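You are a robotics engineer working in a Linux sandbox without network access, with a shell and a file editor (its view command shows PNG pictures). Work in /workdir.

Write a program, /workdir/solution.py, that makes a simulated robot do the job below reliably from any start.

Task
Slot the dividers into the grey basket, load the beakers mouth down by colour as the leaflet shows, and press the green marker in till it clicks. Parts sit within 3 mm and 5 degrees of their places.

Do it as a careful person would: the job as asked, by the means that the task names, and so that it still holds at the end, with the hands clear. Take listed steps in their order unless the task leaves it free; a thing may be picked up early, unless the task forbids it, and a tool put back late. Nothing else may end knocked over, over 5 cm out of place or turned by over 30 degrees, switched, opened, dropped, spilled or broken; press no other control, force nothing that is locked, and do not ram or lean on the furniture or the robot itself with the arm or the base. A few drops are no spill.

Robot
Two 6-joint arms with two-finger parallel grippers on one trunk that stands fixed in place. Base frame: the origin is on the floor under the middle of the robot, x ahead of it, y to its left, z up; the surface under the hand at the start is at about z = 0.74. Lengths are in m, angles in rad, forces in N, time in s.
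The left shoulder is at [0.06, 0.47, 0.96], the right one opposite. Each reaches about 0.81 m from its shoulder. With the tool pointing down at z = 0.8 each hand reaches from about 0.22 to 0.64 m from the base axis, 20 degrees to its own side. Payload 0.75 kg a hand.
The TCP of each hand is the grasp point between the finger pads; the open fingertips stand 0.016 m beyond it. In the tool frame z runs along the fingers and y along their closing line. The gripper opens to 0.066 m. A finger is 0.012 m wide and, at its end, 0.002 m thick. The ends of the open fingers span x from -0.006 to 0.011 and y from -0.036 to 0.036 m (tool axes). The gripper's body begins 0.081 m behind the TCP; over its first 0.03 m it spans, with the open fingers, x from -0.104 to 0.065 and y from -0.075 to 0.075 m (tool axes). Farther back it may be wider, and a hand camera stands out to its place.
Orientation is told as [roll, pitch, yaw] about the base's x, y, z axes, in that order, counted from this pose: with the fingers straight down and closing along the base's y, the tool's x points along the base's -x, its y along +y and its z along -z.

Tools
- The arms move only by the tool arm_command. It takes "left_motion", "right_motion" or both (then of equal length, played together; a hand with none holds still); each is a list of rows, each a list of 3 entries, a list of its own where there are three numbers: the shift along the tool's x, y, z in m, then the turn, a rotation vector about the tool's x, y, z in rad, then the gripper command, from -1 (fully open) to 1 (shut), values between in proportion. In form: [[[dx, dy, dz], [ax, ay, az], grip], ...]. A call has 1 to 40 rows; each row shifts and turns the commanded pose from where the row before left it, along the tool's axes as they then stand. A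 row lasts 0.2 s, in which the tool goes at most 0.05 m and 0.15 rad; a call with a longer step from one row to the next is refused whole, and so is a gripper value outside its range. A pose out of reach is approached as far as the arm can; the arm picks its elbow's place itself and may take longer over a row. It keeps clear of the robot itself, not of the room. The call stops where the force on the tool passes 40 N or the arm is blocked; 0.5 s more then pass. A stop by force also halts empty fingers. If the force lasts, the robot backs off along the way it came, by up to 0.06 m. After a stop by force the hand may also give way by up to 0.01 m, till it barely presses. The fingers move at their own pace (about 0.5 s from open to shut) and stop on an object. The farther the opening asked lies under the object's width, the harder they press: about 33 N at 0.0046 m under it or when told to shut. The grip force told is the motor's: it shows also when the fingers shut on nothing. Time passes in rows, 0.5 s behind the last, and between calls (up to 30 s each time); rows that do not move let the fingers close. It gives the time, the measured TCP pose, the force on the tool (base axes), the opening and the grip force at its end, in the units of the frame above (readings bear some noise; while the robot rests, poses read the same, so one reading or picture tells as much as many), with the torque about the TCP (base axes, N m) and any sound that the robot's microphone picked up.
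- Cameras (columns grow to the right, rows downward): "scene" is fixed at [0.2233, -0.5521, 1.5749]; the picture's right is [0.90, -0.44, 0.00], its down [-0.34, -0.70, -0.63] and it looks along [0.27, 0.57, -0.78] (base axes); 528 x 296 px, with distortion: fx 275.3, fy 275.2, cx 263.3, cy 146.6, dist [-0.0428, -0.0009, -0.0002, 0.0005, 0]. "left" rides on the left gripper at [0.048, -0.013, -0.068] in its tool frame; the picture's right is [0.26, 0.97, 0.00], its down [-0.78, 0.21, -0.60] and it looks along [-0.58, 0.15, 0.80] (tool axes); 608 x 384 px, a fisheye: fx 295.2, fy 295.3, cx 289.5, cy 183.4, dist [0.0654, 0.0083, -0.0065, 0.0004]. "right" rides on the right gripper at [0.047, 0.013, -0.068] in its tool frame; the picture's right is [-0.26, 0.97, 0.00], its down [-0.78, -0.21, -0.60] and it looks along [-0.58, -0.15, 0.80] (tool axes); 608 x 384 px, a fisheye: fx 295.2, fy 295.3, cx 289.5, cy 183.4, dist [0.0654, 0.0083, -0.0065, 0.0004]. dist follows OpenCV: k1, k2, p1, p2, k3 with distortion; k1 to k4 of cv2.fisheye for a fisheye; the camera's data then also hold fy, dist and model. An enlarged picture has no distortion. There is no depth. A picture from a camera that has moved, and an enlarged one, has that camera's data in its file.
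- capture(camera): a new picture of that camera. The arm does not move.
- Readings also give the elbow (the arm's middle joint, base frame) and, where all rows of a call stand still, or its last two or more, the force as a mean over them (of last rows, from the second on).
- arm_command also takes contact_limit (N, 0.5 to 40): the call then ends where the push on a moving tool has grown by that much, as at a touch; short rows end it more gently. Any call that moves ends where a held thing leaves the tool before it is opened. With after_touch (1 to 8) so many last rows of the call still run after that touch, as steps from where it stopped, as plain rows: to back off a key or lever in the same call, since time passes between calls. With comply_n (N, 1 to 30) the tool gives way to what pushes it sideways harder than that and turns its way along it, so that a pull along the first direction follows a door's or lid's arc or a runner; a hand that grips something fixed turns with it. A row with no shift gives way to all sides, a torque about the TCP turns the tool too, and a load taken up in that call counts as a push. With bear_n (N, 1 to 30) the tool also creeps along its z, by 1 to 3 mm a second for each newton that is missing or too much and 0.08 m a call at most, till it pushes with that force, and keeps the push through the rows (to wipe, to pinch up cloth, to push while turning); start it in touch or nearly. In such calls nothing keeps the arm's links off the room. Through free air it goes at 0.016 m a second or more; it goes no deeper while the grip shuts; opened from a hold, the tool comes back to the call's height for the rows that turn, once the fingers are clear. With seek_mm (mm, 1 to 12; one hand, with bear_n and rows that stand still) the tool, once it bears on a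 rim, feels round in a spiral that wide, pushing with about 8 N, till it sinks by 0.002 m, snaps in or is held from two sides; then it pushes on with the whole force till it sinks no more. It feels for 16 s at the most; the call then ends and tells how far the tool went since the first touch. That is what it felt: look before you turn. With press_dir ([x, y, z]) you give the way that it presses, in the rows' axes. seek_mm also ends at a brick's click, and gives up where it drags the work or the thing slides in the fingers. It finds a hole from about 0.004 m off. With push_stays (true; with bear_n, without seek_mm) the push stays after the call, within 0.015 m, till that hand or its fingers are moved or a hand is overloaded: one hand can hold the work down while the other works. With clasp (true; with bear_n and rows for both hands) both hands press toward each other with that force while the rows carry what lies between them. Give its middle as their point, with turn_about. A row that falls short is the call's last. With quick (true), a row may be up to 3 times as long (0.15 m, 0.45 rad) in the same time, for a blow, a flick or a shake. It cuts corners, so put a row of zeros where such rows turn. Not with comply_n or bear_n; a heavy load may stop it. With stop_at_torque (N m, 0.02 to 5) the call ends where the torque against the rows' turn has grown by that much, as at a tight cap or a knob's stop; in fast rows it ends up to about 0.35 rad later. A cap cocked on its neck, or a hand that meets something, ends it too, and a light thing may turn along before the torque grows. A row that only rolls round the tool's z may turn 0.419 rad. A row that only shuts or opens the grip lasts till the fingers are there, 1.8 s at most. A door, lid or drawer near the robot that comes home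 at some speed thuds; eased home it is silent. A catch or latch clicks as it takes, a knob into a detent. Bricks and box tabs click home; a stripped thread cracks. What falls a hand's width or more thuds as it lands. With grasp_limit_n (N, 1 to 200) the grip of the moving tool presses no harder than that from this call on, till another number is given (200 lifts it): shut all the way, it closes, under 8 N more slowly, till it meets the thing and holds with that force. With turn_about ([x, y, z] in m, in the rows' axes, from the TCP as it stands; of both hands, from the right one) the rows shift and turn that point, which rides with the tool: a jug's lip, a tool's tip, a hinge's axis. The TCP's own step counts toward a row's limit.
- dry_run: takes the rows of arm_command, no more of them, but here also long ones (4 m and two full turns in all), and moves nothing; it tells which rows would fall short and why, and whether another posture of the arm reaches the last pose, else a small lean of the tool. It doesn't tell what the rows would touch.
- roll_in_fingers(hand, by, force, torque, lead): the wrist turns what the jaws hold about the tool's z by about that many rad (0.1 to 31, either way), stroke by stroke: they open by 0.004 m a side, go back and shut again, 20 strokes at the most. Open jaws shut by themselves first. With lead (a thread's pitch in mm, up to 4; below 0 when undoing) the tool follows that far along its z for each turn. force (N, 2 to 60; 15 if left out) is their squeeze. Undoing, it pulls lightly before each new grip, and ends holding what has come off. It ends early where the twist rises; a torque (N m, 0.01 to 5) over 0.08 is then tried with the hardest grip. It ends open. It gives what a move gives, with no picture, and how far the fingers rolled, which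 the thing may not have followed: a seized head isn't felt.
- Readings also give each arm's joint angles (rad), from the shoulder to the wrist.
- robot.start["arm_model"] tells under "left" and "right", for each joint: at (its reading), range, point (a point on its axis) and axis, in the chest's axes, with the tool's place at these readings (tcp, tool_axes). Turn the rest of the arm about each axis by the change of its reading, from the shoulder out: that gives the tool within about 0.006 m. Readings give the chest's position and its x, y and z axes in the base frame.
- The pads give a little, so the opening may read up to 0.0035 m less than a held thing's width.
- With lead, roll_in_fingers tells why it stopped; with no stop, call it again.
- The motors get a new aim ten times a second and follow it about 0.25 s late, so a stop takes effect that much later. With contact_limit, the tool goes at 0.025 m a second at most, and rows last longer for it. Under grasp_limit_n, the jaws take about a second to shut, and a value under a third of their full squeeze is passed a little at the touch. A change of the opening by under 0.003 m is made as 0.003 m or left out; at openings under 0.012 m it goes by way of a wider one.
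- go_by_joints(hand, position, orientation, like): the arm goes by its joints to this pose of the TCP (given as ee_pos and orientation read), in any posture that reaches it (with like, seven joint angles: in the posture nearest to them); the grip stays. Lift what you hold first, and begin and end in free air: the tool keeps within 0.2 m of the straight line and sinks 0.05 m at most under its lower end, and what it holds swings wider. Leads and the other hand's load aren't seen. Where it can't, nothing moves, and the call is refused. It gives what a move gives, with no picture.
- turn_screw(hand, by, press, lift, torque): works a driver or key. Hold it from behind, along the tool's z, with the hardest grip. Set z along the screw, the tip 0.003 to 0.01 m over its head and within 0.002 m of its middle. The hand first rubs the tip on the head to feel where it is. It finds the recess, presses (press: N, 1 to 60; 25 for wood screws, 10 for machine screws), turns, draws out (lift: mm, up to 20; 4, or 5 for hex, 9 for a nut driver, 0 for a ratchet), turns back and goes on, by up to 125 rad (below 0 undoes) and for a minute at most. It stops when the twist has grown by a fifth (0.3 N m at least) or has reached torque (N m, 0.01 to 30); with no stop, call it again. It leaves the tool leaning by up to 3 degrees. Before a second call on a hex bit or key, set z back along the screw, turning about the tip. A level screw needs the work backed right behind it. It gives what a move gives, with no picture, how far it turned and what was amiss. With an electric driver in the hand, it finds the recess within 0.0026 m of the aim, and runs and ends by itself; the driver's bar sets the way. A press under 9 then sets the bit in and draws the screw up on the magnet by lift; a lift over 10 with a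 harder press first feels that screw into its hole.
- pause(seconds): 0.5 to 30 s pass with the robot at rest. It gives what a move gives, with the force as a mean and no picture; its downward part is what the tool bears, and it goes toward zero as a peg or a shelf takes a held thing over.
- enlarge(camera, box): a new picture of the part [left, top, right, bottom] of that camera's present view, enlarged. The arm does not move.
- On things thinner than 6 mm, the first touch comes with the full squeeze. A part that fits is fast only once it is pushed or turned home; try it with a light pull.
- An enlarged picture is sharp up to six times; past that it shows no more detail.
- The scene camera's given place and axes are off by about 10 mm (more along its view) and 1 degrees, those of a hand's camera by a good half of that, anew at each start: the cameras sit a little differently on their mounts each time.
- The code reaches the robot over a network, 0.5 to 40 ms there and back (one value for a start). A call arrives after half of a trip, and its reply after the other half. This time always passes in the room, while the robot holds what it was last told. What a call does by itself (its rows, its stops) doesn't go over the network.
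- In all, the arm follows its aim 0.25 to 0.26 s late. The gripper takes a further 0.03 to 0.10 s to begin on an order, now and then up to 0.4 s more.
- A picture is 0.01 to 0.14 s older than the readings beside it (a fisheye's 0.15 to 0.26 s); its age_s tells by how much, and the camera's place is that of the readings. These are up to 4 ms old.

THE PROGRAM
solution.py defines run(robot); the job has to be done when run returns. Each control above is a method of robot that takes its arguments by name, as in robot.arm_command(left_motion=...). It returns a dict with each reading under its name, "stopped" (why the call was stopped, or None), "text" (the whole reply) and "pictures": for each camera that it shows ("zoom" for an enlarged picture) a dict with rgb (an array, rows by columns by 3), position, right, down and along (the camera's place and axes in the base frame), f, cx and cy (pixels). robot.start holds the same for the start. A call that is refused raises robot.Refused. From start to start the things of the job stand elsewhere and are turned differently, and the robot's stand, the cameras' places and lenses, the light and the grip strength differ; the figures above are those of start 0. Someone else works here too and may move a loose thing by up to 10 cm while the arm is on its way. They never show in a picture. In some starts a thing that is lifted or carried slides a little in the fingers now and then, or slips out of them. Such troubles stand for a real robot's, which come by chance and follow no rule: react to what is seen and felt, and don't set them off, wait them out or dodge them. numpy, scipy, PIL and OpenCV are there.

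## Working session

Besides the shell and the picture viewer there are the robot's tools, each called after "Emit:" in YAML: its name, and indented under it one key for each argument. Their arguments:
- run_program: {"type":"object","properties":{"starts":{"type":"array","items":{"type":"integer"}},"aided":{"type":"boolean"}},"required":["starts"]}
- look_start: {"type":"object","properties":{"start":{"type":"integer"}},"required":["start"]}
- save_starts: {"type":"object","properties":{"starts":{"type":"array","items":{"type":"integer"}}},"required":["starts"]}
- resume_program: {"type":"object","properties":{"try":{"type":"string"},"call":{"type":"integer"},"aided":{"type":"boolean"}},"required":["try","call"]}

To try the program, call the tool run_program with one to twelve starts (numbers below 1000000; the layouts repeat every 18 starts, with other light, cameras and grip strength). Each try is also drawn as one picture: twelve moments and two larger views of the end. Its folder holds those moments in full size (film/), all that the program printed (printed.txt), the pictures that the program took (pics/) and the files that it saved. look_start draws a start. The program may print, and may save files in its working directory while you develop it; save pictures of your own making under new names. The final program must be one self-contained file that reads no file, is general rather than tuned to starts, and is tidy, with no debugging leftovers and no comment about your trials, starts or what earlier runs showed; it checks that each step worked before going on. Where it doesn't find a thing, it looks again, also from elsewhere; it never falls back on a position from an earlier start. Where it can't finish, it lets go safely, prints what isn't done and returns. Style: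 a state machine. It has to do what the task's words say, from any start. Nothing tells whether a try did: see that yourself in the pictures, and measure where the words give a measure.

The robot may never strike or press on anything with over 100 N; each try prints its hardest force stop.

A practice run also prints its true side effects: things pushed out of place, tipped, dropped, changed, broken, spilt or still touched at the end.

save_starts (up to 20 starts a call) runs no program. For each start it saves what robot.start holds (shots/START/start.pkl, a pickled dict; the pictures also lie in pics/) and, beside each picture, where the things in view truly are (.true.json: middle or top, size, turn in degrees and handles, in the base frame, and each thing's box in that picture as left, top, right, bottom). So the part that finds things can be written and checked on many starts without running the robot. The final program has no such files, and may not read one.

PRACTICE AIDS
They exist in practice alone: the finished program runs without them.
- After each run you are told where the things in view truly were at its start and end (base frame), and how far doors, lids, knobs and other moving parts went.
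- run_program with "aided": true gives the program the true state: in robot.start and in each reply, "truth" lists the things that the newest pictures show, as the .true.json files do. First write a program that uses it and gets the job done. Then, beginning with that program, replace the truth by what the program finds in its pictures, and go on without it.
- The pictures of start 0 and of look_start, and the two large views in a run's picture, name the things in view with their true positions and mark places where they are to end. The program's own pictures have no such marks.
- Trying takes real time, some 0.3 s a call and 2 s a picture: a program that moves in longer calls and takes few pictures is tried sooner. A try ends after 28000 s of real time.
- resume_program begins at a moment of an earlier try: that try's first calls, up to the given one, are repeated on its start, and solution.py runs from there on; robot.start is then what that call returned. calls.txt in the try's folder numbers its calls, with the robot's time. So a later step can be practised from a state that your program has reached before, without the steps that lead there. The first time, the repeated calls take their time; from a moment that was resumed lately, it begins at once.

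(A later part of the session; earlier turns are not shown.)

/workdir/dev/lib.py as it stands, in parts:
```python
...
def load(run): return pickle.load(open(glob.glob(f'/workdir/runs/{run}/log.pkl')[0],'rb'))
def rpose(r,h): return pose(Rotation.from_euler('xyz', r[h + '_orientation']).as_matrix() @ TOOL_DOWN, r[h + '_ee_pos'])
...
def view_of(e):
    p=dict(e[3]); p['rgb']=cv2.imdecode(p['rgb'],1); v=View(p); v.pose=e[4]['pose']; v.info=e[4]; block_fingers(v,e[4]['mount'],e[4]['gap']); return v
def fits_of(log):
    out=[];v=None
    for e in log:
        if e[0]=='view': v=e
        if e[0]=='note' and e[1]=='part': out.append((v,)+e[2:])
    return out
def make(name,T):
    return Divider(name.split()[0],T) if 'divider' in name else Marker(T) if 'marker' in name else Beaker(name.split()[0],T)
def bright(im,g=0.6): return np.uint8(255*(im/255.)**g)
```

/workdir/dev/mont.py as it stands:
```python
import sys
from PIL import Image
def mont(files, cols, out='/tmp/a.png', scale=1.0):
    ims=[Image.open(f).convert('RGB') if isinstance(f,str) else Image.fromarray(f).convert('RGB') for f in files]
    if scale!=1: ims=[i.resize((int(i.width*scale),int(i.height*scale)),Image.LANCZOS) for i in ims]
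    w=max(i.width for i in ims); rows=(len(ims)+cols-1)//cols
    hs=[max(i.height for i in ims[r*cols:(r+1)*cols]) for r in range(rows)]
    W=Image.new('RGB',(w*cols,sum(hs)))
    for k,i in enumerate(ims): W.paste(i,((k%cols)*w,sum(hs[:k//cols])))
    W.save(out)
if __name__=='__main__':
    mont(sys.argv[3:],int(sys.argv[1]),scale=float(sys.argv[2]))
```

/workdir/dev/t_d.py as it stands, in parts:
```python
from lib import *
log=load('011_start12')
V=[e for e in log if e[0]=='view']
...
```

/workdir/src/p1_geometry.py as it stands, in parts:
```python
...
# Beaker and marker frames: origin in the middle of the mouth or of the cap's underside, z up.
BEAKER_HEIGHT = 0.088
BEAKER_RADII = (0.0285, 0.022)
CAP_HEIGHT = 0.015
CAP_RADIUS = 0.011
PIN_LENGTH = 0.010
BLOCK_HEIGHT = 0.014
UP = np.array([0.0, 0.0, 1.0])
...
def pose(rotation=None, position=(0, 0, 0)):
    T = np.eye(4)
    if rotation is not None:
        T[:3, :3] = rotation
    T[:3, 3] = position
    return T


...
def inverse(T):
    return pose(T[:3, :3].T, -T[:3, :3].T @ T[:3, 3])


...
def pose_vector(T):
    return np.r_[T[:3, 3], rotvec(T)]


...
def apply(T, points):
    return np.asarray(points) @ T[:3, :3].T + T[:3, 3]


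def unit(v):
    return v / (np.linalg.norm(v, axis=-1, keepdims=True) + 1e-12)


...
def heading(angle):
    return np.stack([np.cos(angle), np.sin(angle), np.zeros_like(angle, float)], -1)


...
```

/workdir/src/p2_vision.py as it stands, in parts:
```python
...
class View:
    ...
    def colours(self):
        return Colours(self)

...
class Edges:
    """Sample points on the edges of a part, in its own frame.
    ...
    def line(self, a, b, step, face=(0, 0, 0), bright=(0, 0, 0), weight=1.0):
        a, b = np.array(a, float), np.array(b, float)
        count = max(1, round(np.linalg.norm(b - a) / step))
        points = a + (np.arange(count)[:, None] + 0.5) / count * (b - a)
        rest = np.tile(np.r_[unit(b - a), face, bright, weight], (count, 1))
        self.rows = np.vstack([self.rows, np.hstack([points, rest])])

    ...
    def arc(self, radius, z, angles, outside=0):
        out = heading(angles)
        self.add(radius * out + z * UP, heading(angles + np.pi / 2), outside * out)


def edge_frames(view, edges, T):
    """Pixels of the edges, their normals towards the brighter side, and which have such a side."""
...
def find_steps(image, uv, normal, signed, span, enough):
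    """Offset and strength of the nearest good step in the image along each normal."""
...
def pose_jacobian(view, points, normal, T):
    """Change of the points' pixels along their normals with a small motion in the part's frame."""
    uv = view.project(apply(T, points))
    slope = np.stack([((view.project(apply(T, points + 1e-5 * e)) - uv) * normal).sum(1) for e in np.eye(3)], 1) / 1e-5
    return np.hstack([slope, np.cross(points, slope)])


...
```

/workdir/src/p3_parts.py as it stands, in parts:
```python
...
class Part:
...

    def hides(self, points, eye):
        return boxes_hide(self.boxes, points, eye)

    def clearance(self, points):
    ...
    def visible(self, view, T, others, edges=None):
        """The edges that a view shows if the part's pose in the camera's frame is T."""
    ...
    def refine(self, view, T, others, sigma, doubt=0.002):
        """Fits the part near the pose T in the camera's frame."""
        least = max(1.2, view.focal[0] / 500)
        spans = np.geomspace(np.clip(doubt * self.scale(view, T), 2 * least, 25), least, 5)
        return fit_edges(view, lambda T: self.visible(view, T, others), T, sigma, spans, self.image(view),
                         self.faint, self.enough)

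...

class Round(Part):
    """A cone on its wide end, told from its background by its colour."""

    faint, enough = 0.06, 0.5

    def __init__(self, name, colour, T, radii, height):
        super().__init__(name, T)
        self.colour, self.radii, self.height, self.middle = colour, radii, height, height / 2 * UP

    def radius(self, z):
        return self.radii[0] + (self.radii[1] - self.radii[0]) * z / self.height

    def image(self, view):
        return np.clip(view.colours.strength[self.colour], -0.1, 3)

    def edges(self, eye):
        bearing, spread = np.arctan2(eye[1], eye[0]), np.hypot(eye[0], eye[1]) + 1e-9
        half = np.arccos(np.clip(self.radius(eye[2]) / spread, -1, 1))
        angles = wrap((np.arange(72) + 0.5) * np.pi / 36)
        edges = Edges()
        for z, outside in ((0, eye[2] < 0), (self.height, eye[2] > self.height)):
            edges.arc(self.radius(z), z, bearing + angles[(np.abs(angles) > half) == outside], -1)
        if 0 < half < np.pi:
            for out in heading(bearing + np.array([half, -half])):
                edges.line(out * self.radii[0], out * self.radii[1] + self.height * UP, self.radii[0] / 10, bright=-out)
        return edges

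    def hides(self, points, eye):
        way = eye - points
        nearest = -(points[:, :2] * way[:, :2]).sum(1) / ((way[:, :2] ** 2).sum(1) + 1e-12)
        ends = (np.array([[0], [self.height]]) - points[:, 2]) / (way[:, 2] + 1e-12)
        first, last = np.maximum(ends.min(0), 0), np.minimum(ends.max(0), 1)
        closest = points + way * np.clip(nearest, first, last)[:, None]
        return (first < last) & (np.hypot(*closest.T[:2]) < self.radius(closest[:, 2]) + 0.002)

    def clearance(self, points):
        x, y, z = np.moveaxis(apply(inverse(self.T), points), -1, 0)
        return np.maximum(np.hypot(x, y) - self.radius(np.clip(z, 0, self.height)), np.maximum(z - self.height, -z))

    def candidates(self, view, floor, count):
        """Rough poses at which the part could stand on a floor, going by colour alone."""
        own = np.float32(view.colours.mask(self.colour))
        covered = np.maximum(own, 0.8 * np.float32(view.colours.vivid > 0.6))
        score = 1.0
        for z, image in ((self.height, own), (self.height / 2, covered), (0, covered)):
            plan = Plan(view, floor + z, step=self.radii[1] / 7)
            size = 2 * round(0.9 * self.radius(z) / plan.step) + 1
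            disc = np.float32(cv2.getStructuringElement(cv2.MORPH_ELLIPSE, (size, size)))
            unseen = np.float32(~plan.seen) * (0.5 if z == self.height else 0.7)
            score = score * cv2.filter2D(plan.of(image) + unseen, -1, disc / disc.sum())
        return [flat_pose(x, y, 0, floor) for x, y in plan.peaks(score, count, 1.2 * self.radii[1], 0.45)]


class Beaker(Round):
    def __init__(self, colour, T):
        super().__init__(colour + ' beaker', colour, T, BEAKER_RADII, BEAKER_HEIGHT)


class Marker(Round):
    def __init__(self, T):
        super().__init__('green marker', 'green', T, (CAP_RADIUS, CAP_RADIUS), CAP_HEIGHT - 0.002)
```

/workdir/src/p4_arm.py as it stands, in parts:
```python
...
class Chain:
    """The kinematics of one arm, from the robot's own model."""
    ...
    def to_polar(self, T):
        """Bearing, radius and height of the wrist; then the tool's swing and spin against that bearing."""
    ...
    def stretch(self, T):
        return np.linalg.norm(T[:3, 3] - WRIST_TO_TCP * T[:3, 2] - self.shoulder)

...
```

Emit:
run_program:
  starts: [0,4,9,10,15,17]
  aided: true

```text
start 0: the program ran to its end; ended at 197 s after 143 calls; force stops 0; side effects: none; picture: runs/012_start0/film.png
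truly, at the start (base frame, m): grey beaker basket middle [0.461, 0.056, 0.766], turned -72.0 degrees; long black divider middle [0.462, 0.365, 0.768], turned -78.0 degrees; short white divider middle [0.512, 0.376, 0.768], turned 102.0 degrees; long black divider middle [0.563, 0.387, 0.768], turned -78.0 degrees; short white divider middle [0.614, 0.398, 0.768], turned 102.0 degrees; blue beaker middle [0.329, -0.161, 0.784], turned 108.0 degrees; blue beaker middle [0.449, -0.258, 0.784], turned 92.0 degrees; blue beaker middle [0.608, -0.335, 0.784], turned 83.0 degrees; yellow beaker middle [0.31, -0.247, 0.784], turned 84.0 degrees; yellow beaker middle [0.465, -0.341, 0.784], turned 103.0 degrees; yellow beaker middle [0.584, -0.146, 0.784], turned 106.0 degrees; red beaker middle [0.322, -0.337, 0.784], turned 83.0 degrees; red beaker middle [0.418, -0.144, 0.784], turned 76.0 degrees; red beaker middle [0.576, -0.234, 0.784], turned 90.0 degrees; green marker middle [0.349, 0.337, 0.756], turned -118.0 degrees; marker block middle [0.349, 0.337, 0.747], turned -118.0 degrees
truly, at the end (base frame, m): grey beaker basket middle [0.458, 0.052, 0.766], turned -71.0 degrees; long black divider middle [0.462, 0.365, 0.768], turned -78.0 degrees; short white divider middle [0.512, 0.376, 0.768], turned 102.0 degrees; long black divider middle [0.563, 0.387, 0.768], turned -78.0 degrees; short white divider middle [0.614, 0.398, 0.768], turned 102.0 degrees; blue beaker middle [0.329, -0.161, 0.784], turned 108.0 degrees; blue beaker middle [0.449, -0.258, 0.784], turned 92.0 degrees; blue beaker middle [0.608, -0.335, 0.784], turned 83.0 degrees; yellow beaker middle [0.31, -0.247, 0.784], turned 84.0 degrees; yellow beaker middle [0.465, -0.341, 0.784],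 turned 103.0 degrees; yellow beaker middle [0.584, -0.146, 0.784], turned 106.0 degrees; red beaker middle [0.322, -0.337, 0.784], turned 83.0 degrees; red beaker middle [0.418, -0.144, 0.784], turned 76.0 degrees; red beaker middle [0.576, -0.234, 0.784], turned 90.0 degrees; green marker middle [0.354, 0.016, 0.795], turned -155.0 degrees; marker block middle [0.348, 0.338, 0.747], turned -118.0 degrees

start 4: the program ran to its end; ended at 119 s after 73 calls; force stops 0; side effects: none; picture: runs/012_start4/film.png
truly, at the start (base frame, m): grey beaker basket middle [0.509, 0.138, 0.766], turned 172.0 degrees; long black divider middle [0.457, 0.449, 0.768], turned -80.0 degrees; short white divider middle [0.508, 0.458, 0.768], turned 100.0 degrees; long black divider middle [0.559, 0.467, 0.768], turned -80.0 degrees; short white divider middle [0.611, 0.477, 0.768], turned 100.0 degrees; blue beaker middle [0.378, -0.052, 0.784], turned 108.0 degrees; blue beaker middle [0.481, -0.139, 0.784], turned 90.0 degrees; blue beaker middle [0.693, -0.144, 0.784], turned 90.0 degrees; yellow beaker middle [0.311, -0.16, 0.784], turned 102.0 degrees; yellow beaker middle [0.508, -0.252, 0.784], turned 65.0 degrees; yellow beaker middle [0.575, -0.059, 0.784], turned 98.0 degrees; red beaker middle [0.393, -0.27, 0.784], turned 113.0 degrees; red beaker middle [0.478, -0.062, 0.784], turned 86.0 degrees; red beaker middle [0.59, -0.143, 0.784], turned 101.0 degrees; green marker middle [0.319, 0.339, 0.756], turned -105.0 degrees; marker block middle [0.319, 0.339, 0.747], turned -105.0 degrees
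truly, at the end (base frame, m): grey beaker basket middle [0.509, 0.138, 0.766], turned 172.0 degrees; long black divider middle [0.457, 0.449, 0.768], turned -80.0 degrees; short white divider middle [0.508, 0.458, 0.768], turned 100.0 degrees; long black divider middle [0.559, 0.467, 0.768], turned -80.0 degrees; short white divider middle [0.611, 0.477, 0.768], turned 100.0 degrees; blue beaker middle [0.378, -0.052, 0.784], turned 108.0 degrees; blue beaker middle [0.481, -0.139, 0.784], turned 90.0 degrees; blue beaker middle [0.693, -0.144, 0.784], turned 90.0 degrees; yellow beaker middle [0.311, -0.16, 0.784], turned 102.0 degrees; yellow beaker middle [0.508, -0.252, 0.784], turned 65.0 degrees; yellow beaker middle [0.575, -0.059, 0.784], turned 98.0 degrees; red beaker middle [0.393, -0.27, 0.784], turned 113.0 degrees; red beaker middle [0.478, -0.062, 0.784], turned 86.0 degrees; red beaker middle [0.59, -0.143, 0.784], turned 101.0 degrees; green marker middle [0.319, 0.339, 0.756], turned -105.0 degrees; marker block middle [0.319, 0.339, 0.747], turned -105.0 degrees
Traceback (most recent call last):
  File "solution.py", line 1322, in run
    _run(SPY)
    ~~~~^^^^^
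  File "solution.py", line 1254, in run
    R.swing(c.viewpoint(R, b.place + 0.04 * UP, 0.93, 0, 0.75), 0.04); zoom(R, b.place + 0.044 * UP, 0.06); note('part', b.name, b.T, b.T)
    ~~~~~~~^^^^^^^^^^^^^^^^^^^^^^^^^^^^^^^^^^^^^^^^^^^^^^^^^^^^^^^^^^
  File "solution.py", line 965, in swing
    raise Trouble(f'the {self.side} arm was stopped on its way')
<run_path>.Trouble: the right arm was stopped on its way

start 9: the program ran to its end; ended at 106 s after 71 calls; force stops 0; side effects: none; picture: runs/012_start9/film.png
truly, at the start (base frame, m): grey beaker basket middle [0.529, 0.044, 0.766], turned 161.0 degrees; long black divider middle [0.546, 0.354, 0.768], turned -82.0 degrees; short white divider middle [0.597, 0.361, 0.768], turned 98.0 degrees; long black divider middle [0.648, 0.369, 0.768], turned -82.0 degrees; short white divider middle [0.7, 0.376, 0.768], turned 98.0 degrees; blue beaker middle [0.362, -0.162, 0.784], turned 106.0 degrees; blue beaker middle [0.525, -0.247, 0.784], turned 119.0 degrees; blue beaker middle [0.693, -0.323, 0.784], turned 87.0 degrees; yellow beaker middle [0.403, -0.246, 0.784], turned 83.0 degrees; yellow beaker middle [0.551, -0.364, 0.784], turned 106.0 degrees; yellow beaker middle [0.627, -0.173, 0.784], turned 93.0 degrees; red beaker middle [0.429, -0.389, 0.784], turned 97.0 degrees; red beaker middle [0.531, -0.155, 0.784], turned 90.0 degrees; red beaker middle [0.749, -0.197, 0.784], turned 93.0 degrees; green marker middle [0.442, 0.291, 0.756], turned -111.0 degrees; marker block middle [0.442, 0.291, 0.747], turned -111.0 degrees
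truly, at the end (base frame, m): grey beaker basket middle [0.529, 0.044, 0.766], turned 161.0 degrees; long black divider middle [0.546, 0.354, 0.768], turned -82.0 degrees; short white divider middle [0.597, 0.361, 0.768], turned 98.0 degrees; long black divider middle [0.648, 0.369, 0.768], turned -82.0 degrees; short white divider middle [0.7, 0.376, 0.768], turned 98.0 degrees; blue beaker middle [0.362, -0.162, 0.784], turned 106.0 degrees; blue beaker middle [0.525, -0.247, 0.784], turned 119.0 degrees; blue beaker middle [0.693, -0.323, 0.784], turned 87.0 degrees; yellow beaker middle [0.403, -0.246, 0.784], turned 83.0 degrees; yellow beaker middle [0.551, -0.364, 0.784], turned 106.0 degrees; yellow beaker middle [0.627, -0.173, 0.784], turned 93.0 degrees; red beaker middle [0.429, -0.389, 0.784], turned 97.0 degrees; red beaker middle [0.531, -0.155, 0.784], turned 90.0 degrees; red beaker middle [0.749, -0.197, 0.784], turned 93.0 degrees; green marker middle [0.442, 0.291, 0.756], turned -111.0 degrees; marker block middle [0.442, 0.291, 0.747], turned -111.0 degrees
e + 0.044 * UP, 0.06); note('part', b.name, b.T, b.T)
    ~~~~~~~^^^^^^^^^^^^^^^^^^^^^^^^^^^^^^^^^^^^^^^^^^^^^^^^^^^^^^^^^^
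  File "solution.py", line 964, in swing
    if not self.follow(self.sweep(goal, int(max(length / step, turn / (3.2 * step))) + 2)):
           ~~~~~~~~~~~^^^^^^^^^^^^^^^^^^^^^^^^^^^^^^^^^^^^^^^^^^^^^^^^^^^^^^^^^^^^^^^^^^^^
  File "solution.py", line 918, in follow
    angles = self._joint_path(path)
  File "solution.py", line 909, in _joint_path
    raise Trouble(f'a pose is out of the {self.side} arm\'s reach')
<run_path>.Trouble: a pose is out of the right arm's reach

start 10: the program ran to its end; ended at 110 s after 72 calls; force stops 0; side effects: none; picture: runs/012_start10/film.png
truly, at the start (base frame, m): grey beaker basket middle [0.537, 0.049, 0.766], turned -74.0 degrees; long black divider middle [0.443, 0.436, 0.768], turned -126.0 degrees; short white divider middle [0.485, 0.405, 0.768], turned 54.0 degrees; long black divider middle [0.527, 0.375, 0.768], turned -126.0 degrees; short white divider middle [0.569, 0.345, 0.768], turned 54.0 degrees; blue beaker middle [0.322, -0.097, 0.784], turned 84.0 degrees; blue beaker middle [0.474, -0.258, 0.784], turned 82.0 degrees; blue beaker middle [0.657, -0.353, 0.784], turned 116.0 degrees; yellow beaker middle [0.336, -0.255, 0.784], turned 66.0 degrees; yellow beaker middle [0.562, -0.342, 0.784], turned 72.0 degrees; yellow beaker middle [0.594, -0.172, 0.784], turned 90.0 degrees; red beaker middle [0.42, -0.357, 0.784], turned 114.0 degrees; red beaker middle [0.462, -0.16, 0.784], turned 92.0 degrees; red beaker middle [0.682, -0.232, 0.784], turned 63.0 degrees; green marker middle [0.313, 0.279, 0.756], turned -76.0 degrees; marker block middle [0.313, 0.279, 0.747], turned -76.0 degrees
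truly, at the end (base frame, m): grey beaker basket middle [0.537, 0.049, 0.766], turned -74.0 degrees; long black divider middle [0.443, 0.436, 0.768], turned -126.0 degrees; short white divider middle [0.485, 0.405, 0.768], turned 54.0 degrees; long black divider middle [0.527, 0.375, 0.768], turned -126.0 degrees; short white divider middle [0.569, 0.345, 0.768], turned 54.0 degrees; blue beaker middle [0.322, -0.097, 0.784], turned 84.0 degrees; blue beaker middle [0.474, -0.258, 0.784], turned 82.0 degrees; blue beaker middle [0.657, -0.353, 0.784], turned 116.0 degrees; yellow beaker middle [0.336, -0.255, 0.784], turned 66.0 degrees; yellow beaker middle [0.562, -0.342, 0.784], turned 72.0 degrees; yellow beaker middle [0.594, -0.172, 0.784], turned 90.0 degrees; red beaker middle [0.42, -0.357, 0.784], turned 114.0 degrees; red beaker middle [0.462, -0.16, 0.784], turned 92.0 degrees; red beaker middle [0.682, -0.232, 0.784], turned 63.0 degrees; green marker middle [0.313, 0.279, 0.756], turned -76.0 degrees; divider stand middle [0.506, 0.39, 0.75], turned -126.0 degrees
Traceback (most recent call last):
  File "solution.py", line 1322, in run
    _run(SPY)
    ~~~~^^^^^
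  File "solution.py", line 1254, in run
    R.swing(c.viewpoint(R, b.place + 0.04 * UP, 0.93, 0, 0.75), 0.04); zoom(R, b.place + 0.044 * UP, 0.06); note('part', b.name, b.T, b.T)
    ~~~~~~~^^^^^^^^^^^^^^^^^^^^^^^^^^^^^^^^^^^^^^^^^^^^^^^^^^^^^^^^^^
  File "solution.py", line 965, in swing
    raise Trouble(f'the {self.side} arm was stopped on its way')
<run_path>.Trouble: the right arm was stopped on its way

start 15: the program ran to its end; ended at 213 s after 155 calls; force stops 0; side effects: none; picture: runs/012_start15/film.png
truly, at the start (base frame, m): grey beaker basket middle [0.532, 0.062, 0.766], turned 22.0 degrees; long black divider middle [0.521, 0.358, 0.768], turned -89.0 degrees; short white divider middle [0.573, 0.359, 0.768], turned 91.0 degrees; long black divider middle [0.625, 0.359, 0.768], turned -89.0 degrees; short white divider middle [0.677, 0.36, 0.768], turned 91.0 degrees; blue beaker middle [0.407, -0.158, 0.784], turned 61.0 degrees; blue beaker middle [0.501, -0.249, 0.784], turned 93.0 degrees; blue beaker middle [0.653, -0.324, 0.784], turned 86.0 degrees; yellow beaker middle [0.41, -0.261, 0.784], turned 85.0 degrees; yellow beaker middle [0.549, -0.355, 0.784], turned 83.0 degrees; yellow beaker middle [0.647, -0.173, 0.784], turned 92.0 degrees; red beaker middle [0.449, -0.381, 0.784], turned 65.0 degrees; red beaker middle [0.505, -0.153, 0.784], turned 82.0 degrees; red beaker middle [0.631, -0.247, 0.784], turned 90.0 degrees; green marker middle [0.373, 0.268, 0.756], turned -109.0 degrees; marker block middle [0.373, 0.268, 0.747], turned -109.0 degrees
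truly, at the end (base frame, m): grey beaker basket middle [0.507, 0.07, 0.766], turned 21.0 degrees; long black divider middle [0.521, 0.358, 0.768], turned -89.0 degrees; short white divider middle [0.573, 0.359, 0.768], turned 91.0 degrees; long black divider middle [0.625, 0.359, 0.768], turned -89.0 degrees; short white divider middle [0.677, 0.36, 0.768], turned 91.0 degrees; blue beaker middle [0.407, -0.158, 0.784], turned 61.0 degrees; blue beaker middle [0.501, -0.249, 0.784], turned 93.0 degrees; blue beaker middle [0.653, -0.324, 0.784], turned 86.0 degrees; yellow beaker middle [0.41, -0.261, 0.784], turned 85.0 degrees; yellow beaker middle [0.549, -0.355, 0.784], turned 83.0 degrees; yellow beaker middle [0.647, -0.173, 0.784], turned 92.0 degrees; red beaker middle [0.449, -0.381, 0.784], turned 65.0 degrees; red beaker middle [0.505, -0.153, 0.784], turned 82.0 degrees; red beaker middle [0.631, -0.247, 0.784], turned 90.0 degrees; green marker middle [0.547, -0.033, 0.795], turned -126.0 degrees; marker block middle [0.371, 0.268, 0.747], turned -113.0 degrees

start 17: the program ran to its end; ended at 110 s after 72 calls; force stops 0; side effects: none; picture: runs/012_start17/film.png
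truly, at the start (base frame, m): grey beaker basket middle [0.392, 0.024, 0.766], turned -3.0 degrees; long black divider middle [0.407, 0.28, 0.768], turned -53.0 degrees; short white divider middle [0.448, 0.312, 0.768], turned 127.0 degrees; long black divider middle [0.49, 0.343, 0.768], turned -53.0 degrees; short white divider middle [0.531, 0.375, 0.768], turned 127.0 degrees; blue beaker middle [0.302, -0.149, 0.784], turned 91.0 degrees; blue beaker middle [0.42, -0.235, 0.784], turned 101.0 degrees; blue beaker middle [0.531, -0.368, 0.784], turned 85.0 degrees; yellow beaker middle [0.313, -0.257, 0.784], turned 98.0 degrees; yellow beaker middle [0.445, -0.346, 0.784], turned 68.0 degrees; yellow beaker middle [0.584, -0.142, 0.784], turned 59.0 degrees; red beaker middle [0.336, -0.372, 0.784], turned 98.0 degrees; red beaker middle [0.445, -0.151, 0.784], turned 88.0 degrees; red beaker middle [0.56, -0.275, 0.784], turned 119.0 degrees; green marker middle [0.283, 0.202, 0.756], turned -66.0 degrees; marker block middle [0.283, 0.202, 0.747], turned -66.0 degrees
truly, at the end (base frame, m): grey beaker basket middle [0.392, 0.024, 0.766], turned -3.0 degrees; long black divider middle [0.407, 0.28, 0.768], turned -53.0 degrees; short white divider middle [0.448, 0.312, 0.768], turned 127.0 degrees; long black divider middle [0.49, 0.343, 0.768], turned -53.0 degrees; short white divider middle [0.531, 0.375, 0.768], turned 127.0 degrees; blue beaker middle [0.302, -0.149, 0.784], turned 91.0 degrees; blue beaker middle [0.42, -0.235, 0.784], turned 101.0 degrees; blue beaker middle [0.531, -0.368, 0.784], turned 85.0 degrees; yellow beaker middle [0.313, -0.257, 0.784], turned 98.0 degrees; yellow beaker middle [0.445, -0.346, 0.784], turned 68.0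 degrees; yellow beaker middle [0.584, -0.142, 0.784], turned 59.0 degrees; red beaker middle [0.336, -0.372, 0.784], turned 98.0 degrees; red beaker middle [0.445, -0.151, 0.784], turned 88.0 degrees; red beaker middle [0.56, -0.275, 0.784], turned 119.0 degrees; green marker middle [0.283, 0.202, 0.756], turned -66.0 degrees; steel baffle middle [0.465, 0.631, 0.749], turned -90.0 degrees
Traceback (most recent call last):
  File "solution.py", line 1322, in run
    _run(SPY)
    ~~~~^^^^^
  File "solution.py", line 1254, in run
    R.swing(c.viewpoint(R, b.place + 0.04 * UP, 0.93, 0, 0.75), 0.04); zoom(R, b.place + 0.044 * UP, 0.06); note('part', b.name, b.T, b.T)
    ~~~~~~~^^^^^^^^^^^^^^^^^^^^^^^^^^^^^^^^^^^^^^^^^^^^^^^^^^^^^^^^^^
  File "solution.py", line 965, in swing
    raise Trouble(f'the {self.side} arm was stopped on its way')
<run_path>.Trouble: the right arm was stopped on its way
```

```bash
cd /workdir && for s in 4 10 17; do grep -F '[' runs/012_start$s/say.txt | grep -v mount | cut -c1-260; done; for s in 0 15; do echo; tail -n +16 runs/012_start$s/say.txt | cut -c1-200; done
```

```text
 119.0   [right right hand out of reach, approached as far as the arm can: row 24 (row 24: the arm would meet the robot's body; short by 0.01 m and 0.087 rad)]
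 109.8   [right right hand out of reach, approached as far as the arm can: row 19 (row 19: the arm would meet the robot's body; short by 0.008 m and 0.052 rad)]
 110.5   [right right hand out of reach, approached as far as the arm can: row 20 (row 20: the arm would meet the robot's body; short by 0.004 m and 0.035 rad)]

 128.3 tilt 0.0
 134.7   fit green marker 1.00 96 [-0.23  2.84 -0.47 -0.04 -0.4   0.  ]
 139.1 grip 0.0204 [-0.05  0.34 -0.2   0.1  -0.15  0.14]
 145.2   fit green marker 0.86 48 [ 0.73  0.15 -0.08  0.88  0.64 -0.  ]
 154.5   fit green marker 0.50 48 [-0.14 -1.59 -0.59  0.09  0.45  0.  ]
 160.7 basket 0.9247506799637336 718 [ 0.36 -0.7   0.58 -0.34  0.03 -0.04]
 170.9 pre False
 173.0   fit green marker 0.98 55 [ 1.33 -0.41 -0.36  0.41  0.37 -0.  ]
 174.4   press 0.006 [-1.49  1.41 -9.09  0.43  0.47  0.02] [1.4, -1.2, 5.6]
 175.8   press 0.002 [-1.68  1.55 -7.38  0.52  0.53  0.04] [0.3, -0.6, 7.3]
 175.8 variant 0
 178.3   bear 8 [-1.34  1.87 -6.36  0.59  0.44  0.05] [-3.0, 4.6, 7.8] [-1.35, 2.1, 8.56]
 180.8   bear 16 [-2.17  2.4  -3.14  0.71  0.38 -0.05] [-3.7, 6.1, 16.8] [-2.97, 4.97, 15.45]
 183.4   [left_ heard: snap]
 183.4   bear 24 [-4.12  6.4   2.51  1.67  1.01 -0.02] [-4.2, 6.3, 27.7] [-2.84, 5.38, 21.42]
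 185.9   bear 30 [-5.08  7.78  2.32  2.09  1.32 -0.05] [-2.8, 7.0, 32.2] [-3.96, 7.06, 30.37]
 191.1   fit green marker 0.04 4 [-0.26 -1.18  1.74  0.01 -0.03 -0.  ]
 197.4 wall 85

  93.4 basket right doubt 1.4 0.2 match 0.80 n 887 surprise 3.8
  98.9 basket right doubt 1.1 0.2 match 0.91 n 964 surprise 2.7
 102.8 basket right doubt 0.5 0.2 match 0.88 n 991 surprise 2.6
 142.5 tilt 0.66
 148.8   fit green marker 1.00 78 [-3.23  2.3   0.27 -0.36  0.13 -0.04]
 157.2 grip 0.0204 [ 0.08  0.61 -0.86  0.28 -0.07  0.3 ]
 160.6   [left_ left hand out of reach, approached as far as the arm can: row 7 (row 7: the arm can't take that pose from this posture; short by 0.005 m and 0.0 rad)]
 162.7   fit green marker 0.46 28 [ 0.46 -1.45  1.37 -0.07 -0.12 -0.  ]
 172.2   fit green marker 0.16 15 [-0.63 -0.29  0.06  0.27 -0.01  0.  ]
 178.2 basket 0.934604904632153 75 [-2.58 -2.56  1.03  0.13  0.12 -0.36]
 187.7 pre True
 189.7   fit green marker 0.68 39 [-1.5  -0.55  1.43 -1.44 -2.91 -0.  ]
 191.0   press 0.006 [ 0.71  0.41 -5.16  0.47  0.16 -0.25] [4.1, -3.0, 7.8]
 192.1   press 0.002 [ 1.19  0.04 -5.24  0.24 -0.03 -0.21] [-3.0, 1.7, 2.4]
 192.1 variant 0
 194.7   bear 8 [-0.82  1.84 -4.69  0.81  0.54 -0.21] [-6.4, 5.3, 9.1] [-5.61, 5.41, 7.04]
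 197.2   [left_ heard: snap]
 197.2   bear 16 [-5.65  6.41  0.25  1.99  2.15  0.1 ] [-3.7, 4.3, 15.9] [-4.21, 4.73, 12.33]
 199.7   [left_ left hand out of reach, approached as far as the arm can: row 10 (row 10: joint 2 at its end (1 is at the shoulder); short by 0.0 m and 0.0 rad)]
 199.7   bear 24 [-11.28  12.94   0.43   3.96   4.02   0.13] [0.3, 1.7, 24.0] [-3.77, 4.68, 20.05]
 200.8   [left_ left hand out of reach, approached as far as the arm can: row 3 (row 3: joint 2 at its end (1 is at the shoulder); short by 0.0 m and 0.0 rad)]
 200.8   bear 30 [-11.61  13.35   0.59   4.31   4.39   0.21] [-0.4, 2.1, 26.7] [0.55, 1.28, 26.61]
 206.3   fit green marker 0.02 1 [-0.1   0.15 -0.46  0.01  0.01 -0.  ]
 213.3 wall 102
```

```bash
cd /workdir/dev && cat > t_e.py <<'E'
from lib import *
for s in (4,10,17,15):
    log=load(f'012_start{s}'); st=log[-1][1]
    for e in log:
        if e[0]=='call' and ('short' in e[3]['text'] or 'heard' in e[3]['text']):
            side='left' if 'left_motion' in e[2] else 'right'
            ch=Chain(st['arm_model'][side],np.array(st['chest position'])); T=rpose(e[3],side)
            print(s,side,T[:3,3],ch.to_polar(T),np.array(e[3][side+'_joint angles']),'%.3f'%ch.stretch(T),[k for k in e[3] if 'hear' in k],e[3].get('heard'))
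print(ch.limits.T, ch.points, ch.at)
ims=[]
for s in (0,15):
    log=load(f'012_start{s}')
    for e in log:
        if e[0]=='view' and e[3].get('model')!='fisheye': ims.append(bright(view_of(e).rgb)); 
print({k:v for k,v in e[3].items() if k!='rgb'} if e[0]=='view' else '')
mont(ims,6,scale=0.4)
E
python3 t_e.py
```

```text
4 right [-0.05 -0.52  0.95] [-2.4   0.23  0.15 -0.19  0.65 -2.39] [-2.4  -0.27  0.    2.4  -0.18  1.67  2.43] 0.274 [] None
10 right [-0.01 -0.37  0.93] [ 2.81  0.21  0.12 -0.38  0.64 -2.48] [ 2.81 -0.28  0.    2.51 -0.35  1.58  2.6 ] 0.245 [] None
17 right [-0.   -0.36  0.94] [ 2.86  0.21  0.12 -0.49  0.66 -2.53] [ 2.86 -0.28  0.    2.54 -0.45  1.59  2.68] 0.235 [] None
15 left [0.37 0.28 0.87] [-0.55  0.24  0.06 -0.   -0.67  0.07] [ 0.55 -0.01  0.    2.5  -0.03 -0.02  0.1 ] 0.245 [] None
15 left [ 0.58 -0.03  0.81] [-0.75  0.59  0.   -0.06 -0.73  0.03] [ 0.75  1.16  0.    0.63  0.09  0.62 -0.03] 0.591 ['heard'] snap
15 left [ 0.59 -0.04  0.81] [-0.76  0.59 -0.01 -0.06 -0.78  0.03] [ 0.76  1.17  0.    0.62  0.09  0.57 -0.03] 0.592 [] None
15 left [ 0.59 -0.04  0.81] [-0.76  0.59 -0.01 -0.06 -0.79  0.03] [ 0.76  1.17  0.    0.64  0.09  0.55 -0.03] 0.591 [] None
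[[-3.05 -1.82  0.03 -3.05 -1.83 -3.05]
 [ 3.05  1.22  3.11  3.05  2.2   3.05]] [[0.06 0.47 0.91]
 [0.06 0.47 0.96]
 [0.17 0.33 1.21]
 [0.29 0.17 1.22]
 [0.34 0.09 1.23]
 [0.34 0.09 1.12]] [0.93 0.43 1.08 0.   1.65 0.93]
```

View /tmp/a.png

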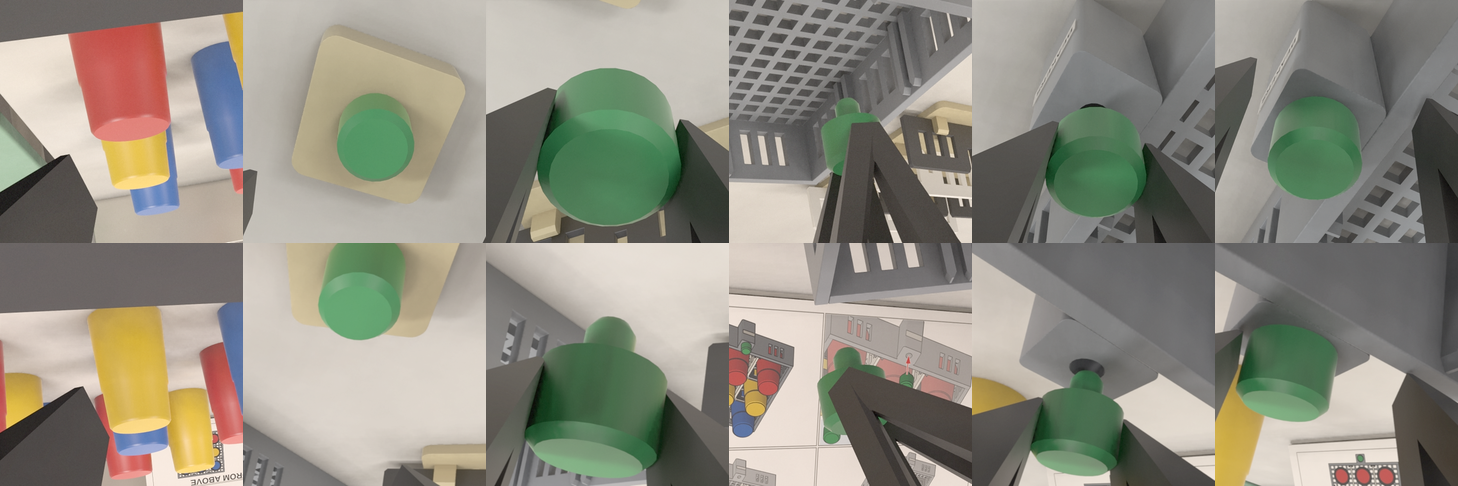

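```bash
cd /workdir/dev && cat > t_e.py <<'E'
from lib import *
ims=[]
for s,k in ((15,0),(0,2),(15,2)):
    log=load(f'012_start{s}')
    Z=[e for e in log if e[0]=='view' and e[3].get('model')!='fisheye']
    e=Z[k]; ims.append(bright(view_of(e).rgb)); print({k:np.round(v,3) for k,v in e[3].items() if k in('f','cx','cy','along','right')}, e[4]['pose'][:3,2])
mont(ims,3,scale=0.8)
E
python3 t_e.py
```

```text
{'right': array([-0.28,  0.96,  0.07]), 'along': array([ 0.94,  0.28, -0.19]), 'f': np.float64(1602.9), 'cx': np.float64(675.8), 'cy': np.float64(504.7)} [ 0.92  0.34 -0.17]
{'right': array([ 0.06,  1.  , -0.04]), 'along': array([ 0.59, -0.07, -0.8 ]), 'f': np.float64(1539.4), 'cx': np.float64(320.3), 'cy': np.float64(458.2)} [ 0.6  -0.08 -0.79]
{'right': array([ 0.29,  0.94, -0.2 ]), 'along': array([ 0.9 , -0.34, -0.27]), 'f': np.float64(1363.6), 'cx': np.float64(271.2), 'cy': np.float64(590.8)} [ 0.88 -0.39 -0.27]
```

View /tmp/a.png

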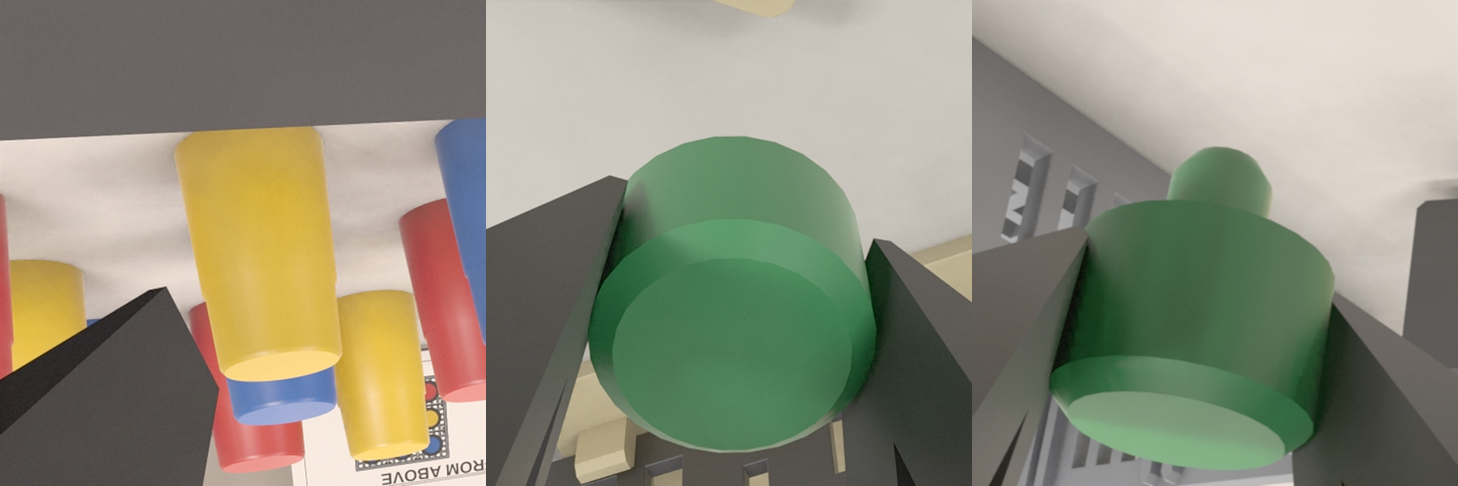

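```bash
cd /workdir && python3 - <<'E'
import re
p='src/p3_parts.py'; s=open(p).read()
a=s.index('class Round(Part):'); b=s.index('    def hides(self, points, eye):\n        way = eye - points\n        nearest')
s=s[:a]+'''class Round(Part):
    """A solid of revolution, told from its background by its colour.

    Of its profile, pairs of radius and height, every second piece is a plain cone.
    """

    faint, enough = 0.06, 0.5

    def __init__(self, name, colour, T, profile):
        super().__init__(name, T)
        self.colour, self.profile = colour, np.array(profile)
        self.height = self.profile[-1, 1]
        self.middle = self.height / 2 * UP

    def radius(self, z):
        return np.interp(z, self.profile[:, 1], self.profile[:, 0])

    def image(self, view):
        return np.clip(view.colours.strength[self.colour], -0.1, 3)

    def edges(self, eye):
        """The outline: where a piece of the surface that faces the eye meets one that does not."""
        bearing, spread = np.arctan2(eye[1], eye[0]), np.hypot(eye[0], eye[1]) + 1e-9
        corners = np.vstack([[0, 0], self.profile, [0, self.height]])
        normals = unit(np.diff(corners, axis=0))[:, ::-1] * [1, -1]
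        bias = (normals * ([0, eye[2]] - corners[:-1])).sum(1)
        angles = (np.arange(96) + 0.5) * np.pi / 48
        facing = np.outer(normals[:, 0] * spread, np.cos(angles)) + bias[:, None] > 0
        edges = Edges()
        for k, (radius, z) in enumerate(self.profile):
            edges.arc(radius, z, bearing + angles[facing[k] != facing[k + 1]], -1)
        for k in range(1, len(self.profile), 2):
            cosine = -bias[k] / (normals[k, 0] * spread)
            for out in heading(bearing + np.arccos(cosine) * np.array([1, -1])) if abs(cosine) < 1 else ():
                edges.line(*(radius * out + z * UP for radius, z in corners[k:k + 2]), corners[1, 0] / 12, bright=-out)
        return edges

'''+s[b:]
s=s.replace("step=self.radii[1] / 7","step=self.radius(self.height) / 7").replace("1.2 * self.radii[1]","1.2 * self.radius(self.height)")
s=s.replace("colour, T, BEAKER_RADII, BEAKER_HEIGHT)","colour, T, BEAKER_PROFILE)").replace("T, (CAP_RADIUS, CAP_RADIUS), CAP_HEIGHT - 0.002)","T, CAP_PROFILE)")
s=s.replace("self.radius(np.clip(z, 0, self.height))","self.radius(z)")
open(p,'w').write(s)
p='src/p1_geometry.py'; s=open(p).read()
s=s.replace('''BEAKER_HEIGHT = 0.088
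BEAKER_RADII = (0.0285, 0.022)
CAP_HEIGHT = 0.015
CAP_RADIUS = 0.011
''','''BEAKER_PROFILE = ((0.0283, 0.0), (0.0257, 0.056), (0.0238, 0.072), (0.0228, 0.0865), (0.0215, 0.088))
CAP_PROFILE = ((0.011, 0.0), (0.011, 0.013), (0.009, 0.015))
''')
open(p,'w').write(s)
E
cd dev && cat > t_b.py <<'E'
from lib import *
log=load('011_start12'); F=[f for f in fits_of(log) if 'beaker' in f[1] and f[0][4]['clock']<480]
V=[view_of(f[0]) for f in F]
prof=np.array(BEAKER_PROFILE)
for it in range(4):
    A=[];b=[];R=[]
    for v,(e,name,T0,T) in zip(V,F):
        p=make(name,T); p.profile=prof; Tc=inverse(v.pose)@T0; f=p.refine(v,Tc,[],[0.004]*3+[0.03]*3,0.004); W=v.pose@f.T
        ed=p.visible(v,f.T,[]); uv,n,sg=edge_frames(v,ed,f.T); off,st=find_steps(p.image(v),uv,n,sg,2,0.5); ok=(st>0.15)&(abs(off)<1.5)
        J=pose_jacobian(v,ed.point,n,f.T); out=unit(ed.point*[1,1,0]); dr=(J[:,:3]*out).sum(1)
        B=np.stack([dr*np.interp(ed.point[:,2],prof[:,1],np.eye(5)[k]) for k in range(5)],1)
        J,B,o=J[ok],B[ok],off[ok]
        pri=np.diag(np.array([0.003]*3+[0.008]*3)**-2.)*0.1; x0=pose_vector(inverse(f.T)@Tc)
        Ja=np.vstack([J,np.sqrt(pri)]); Ba=np.vstack([B,np.zeros((6,5))]); oa=np.r_[o,np.sqrt(pri)@x0]
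        P=np.eye(len(Ja))-Ja@np.linalg.pinv(Ja); A.append(P@Ba); b.append(P@oa)
        d=apply(inverse(T0),v.pose[:3,3]); u=unit(d[:2]); ax=(inverse(T0)@W)[:2,2]
        R.append([f.match,np.median(np.abs(off)),(W[2,3]-T0[2,3])*1e3,np.degrees(ax@u),(inverse(T0)@W)[:2,3]@u*1e3])
    print(prof[:,0]*1e3,np.median(R,0),np.std(R,0))
    A=np.vstack(A+[np.diag([4,1,1,1,1])*5000]);b=np.concatenate(b+[np.zeros(5)]); prof[:,0]+=np.linalg.lstsq(A,b,rcond=None)[0]
for s in (0,15):
  for e,name,T0,T in fits_of(load(f'012_start{s}')):
    v=view_of(e); p=make(name,T); Tc=inverse(v.pose)@T0; f=p.refine(v,Tc,[],[0.004]*3+[0.03]*3,0.004); print(name,'%.2f %d'%(f.match,f.count),pose_vector(inverse(Tc)@f.T)*([1e3]*3+[57.3]*3))
E
python3 t_b.py
```

```text
[28.3 25.7 23.8 22.8 21.5] [ 0.89  0.2   1.07 -0.35 -0.43] [0.12 0.12 1.34 0.57 1.22]
[28.21 25.35 23.6  22.43 21.43] [ 0.88  0.19  1.6   0.16 -0.02] [0.11 0.11 1.21 0.42 1.08]
[28.12 25.19 23.46 22.25 21.3 ] [0.88 0.18 2.1  0.35 0.33] [0.12 0.1  1.22 0.38 1.06]
[28.04 25.1  23.38 22.16 21.22] [0.88 0.17 2.35 0.39 0.46] [0.12 0.1  1.27 0.36 1.03]
yellow beaker 0.44 69 [ 5.34  2.29  0.67  0.4   0.07 -0.  ]
green marker 1.00 124 [-0.23  2.85 -0.48 -0.01 -0.41  0.  ]
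green marker 0.87 65 [ 0.7   0.14 -0.06  0.78  0.88 -0.  ]
green marker 0.51 63 [-0.18 -1.65 -0.6  -0.16  0.71  0.01]
green marker 0.97 72 [ 1.29 -0.42 -0.32  0.33  0.66 -0.01]
green marker 0.05 6 [ 1.02 -2.03  0.32  0.03  0.02  0.  ]
yellow beaker 0.86 134 [ 0.33  3.36  0.54  0.95 -0.1  -0.  ]
green marker 1.00 100 [-3.24  2.3   0.27 -0.33  0.39  0.05]
green marker 0.87 75 [ 0.15 -1.35  1.61 -0.42 -0.27  0.  ]
green marker 0.17 21 [ 2.66  2.71 -2.2   0.09 -0.21  0.  ]
green marker 0.83 71 [ 0.23 -1.4  -0.15 -0.14 -0.2  -0.01]
green marker 0.02 3 [-1.79 -0.51 -1.16 -0.05 -0.13  0.  ]
```

```bash
cd /workdir && sed -i 's/^BEAKER_PROFILE = .*/BEAKER_PROFILE = ((0.02845, 0.0), (0.0256, 0.056), (0.0238, 0.072), (0.02265, 0.0865), (0.0216, 0.088))/' src/p1_geometry.py && cd dev && cat > t_e.py <<'E'
from lib import *
ims=[]
for s in (0,15):
    log=load(f'012_start{s}')
    V=[e for e in log if e[0]=='view' and e[2].startswith('run/') and e[1]=='left'][:3]
    for e in V[:2]:
        v=view_of(e); ims.append(bright(v.rgb)); 
    v=view_of(V[0]); ims.append(np.uint8(np.clip(v.colours.strength['yellow']*300+60,0,255)))
    print([t for t in V[0][5] if 'stand' in t['name']])
mont(ims,3,scale=0.8)
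E
python3 t_e.py
```

```text
[{'name': 'divider stand', 'centre': [0.538, 0.381, 0.75], 'size': [0.17, 0.2, 0.02], 'yaw': -78.0, 'tilt': 0, 'foot_top_z': [0.74, 0.76]}]
[]
```

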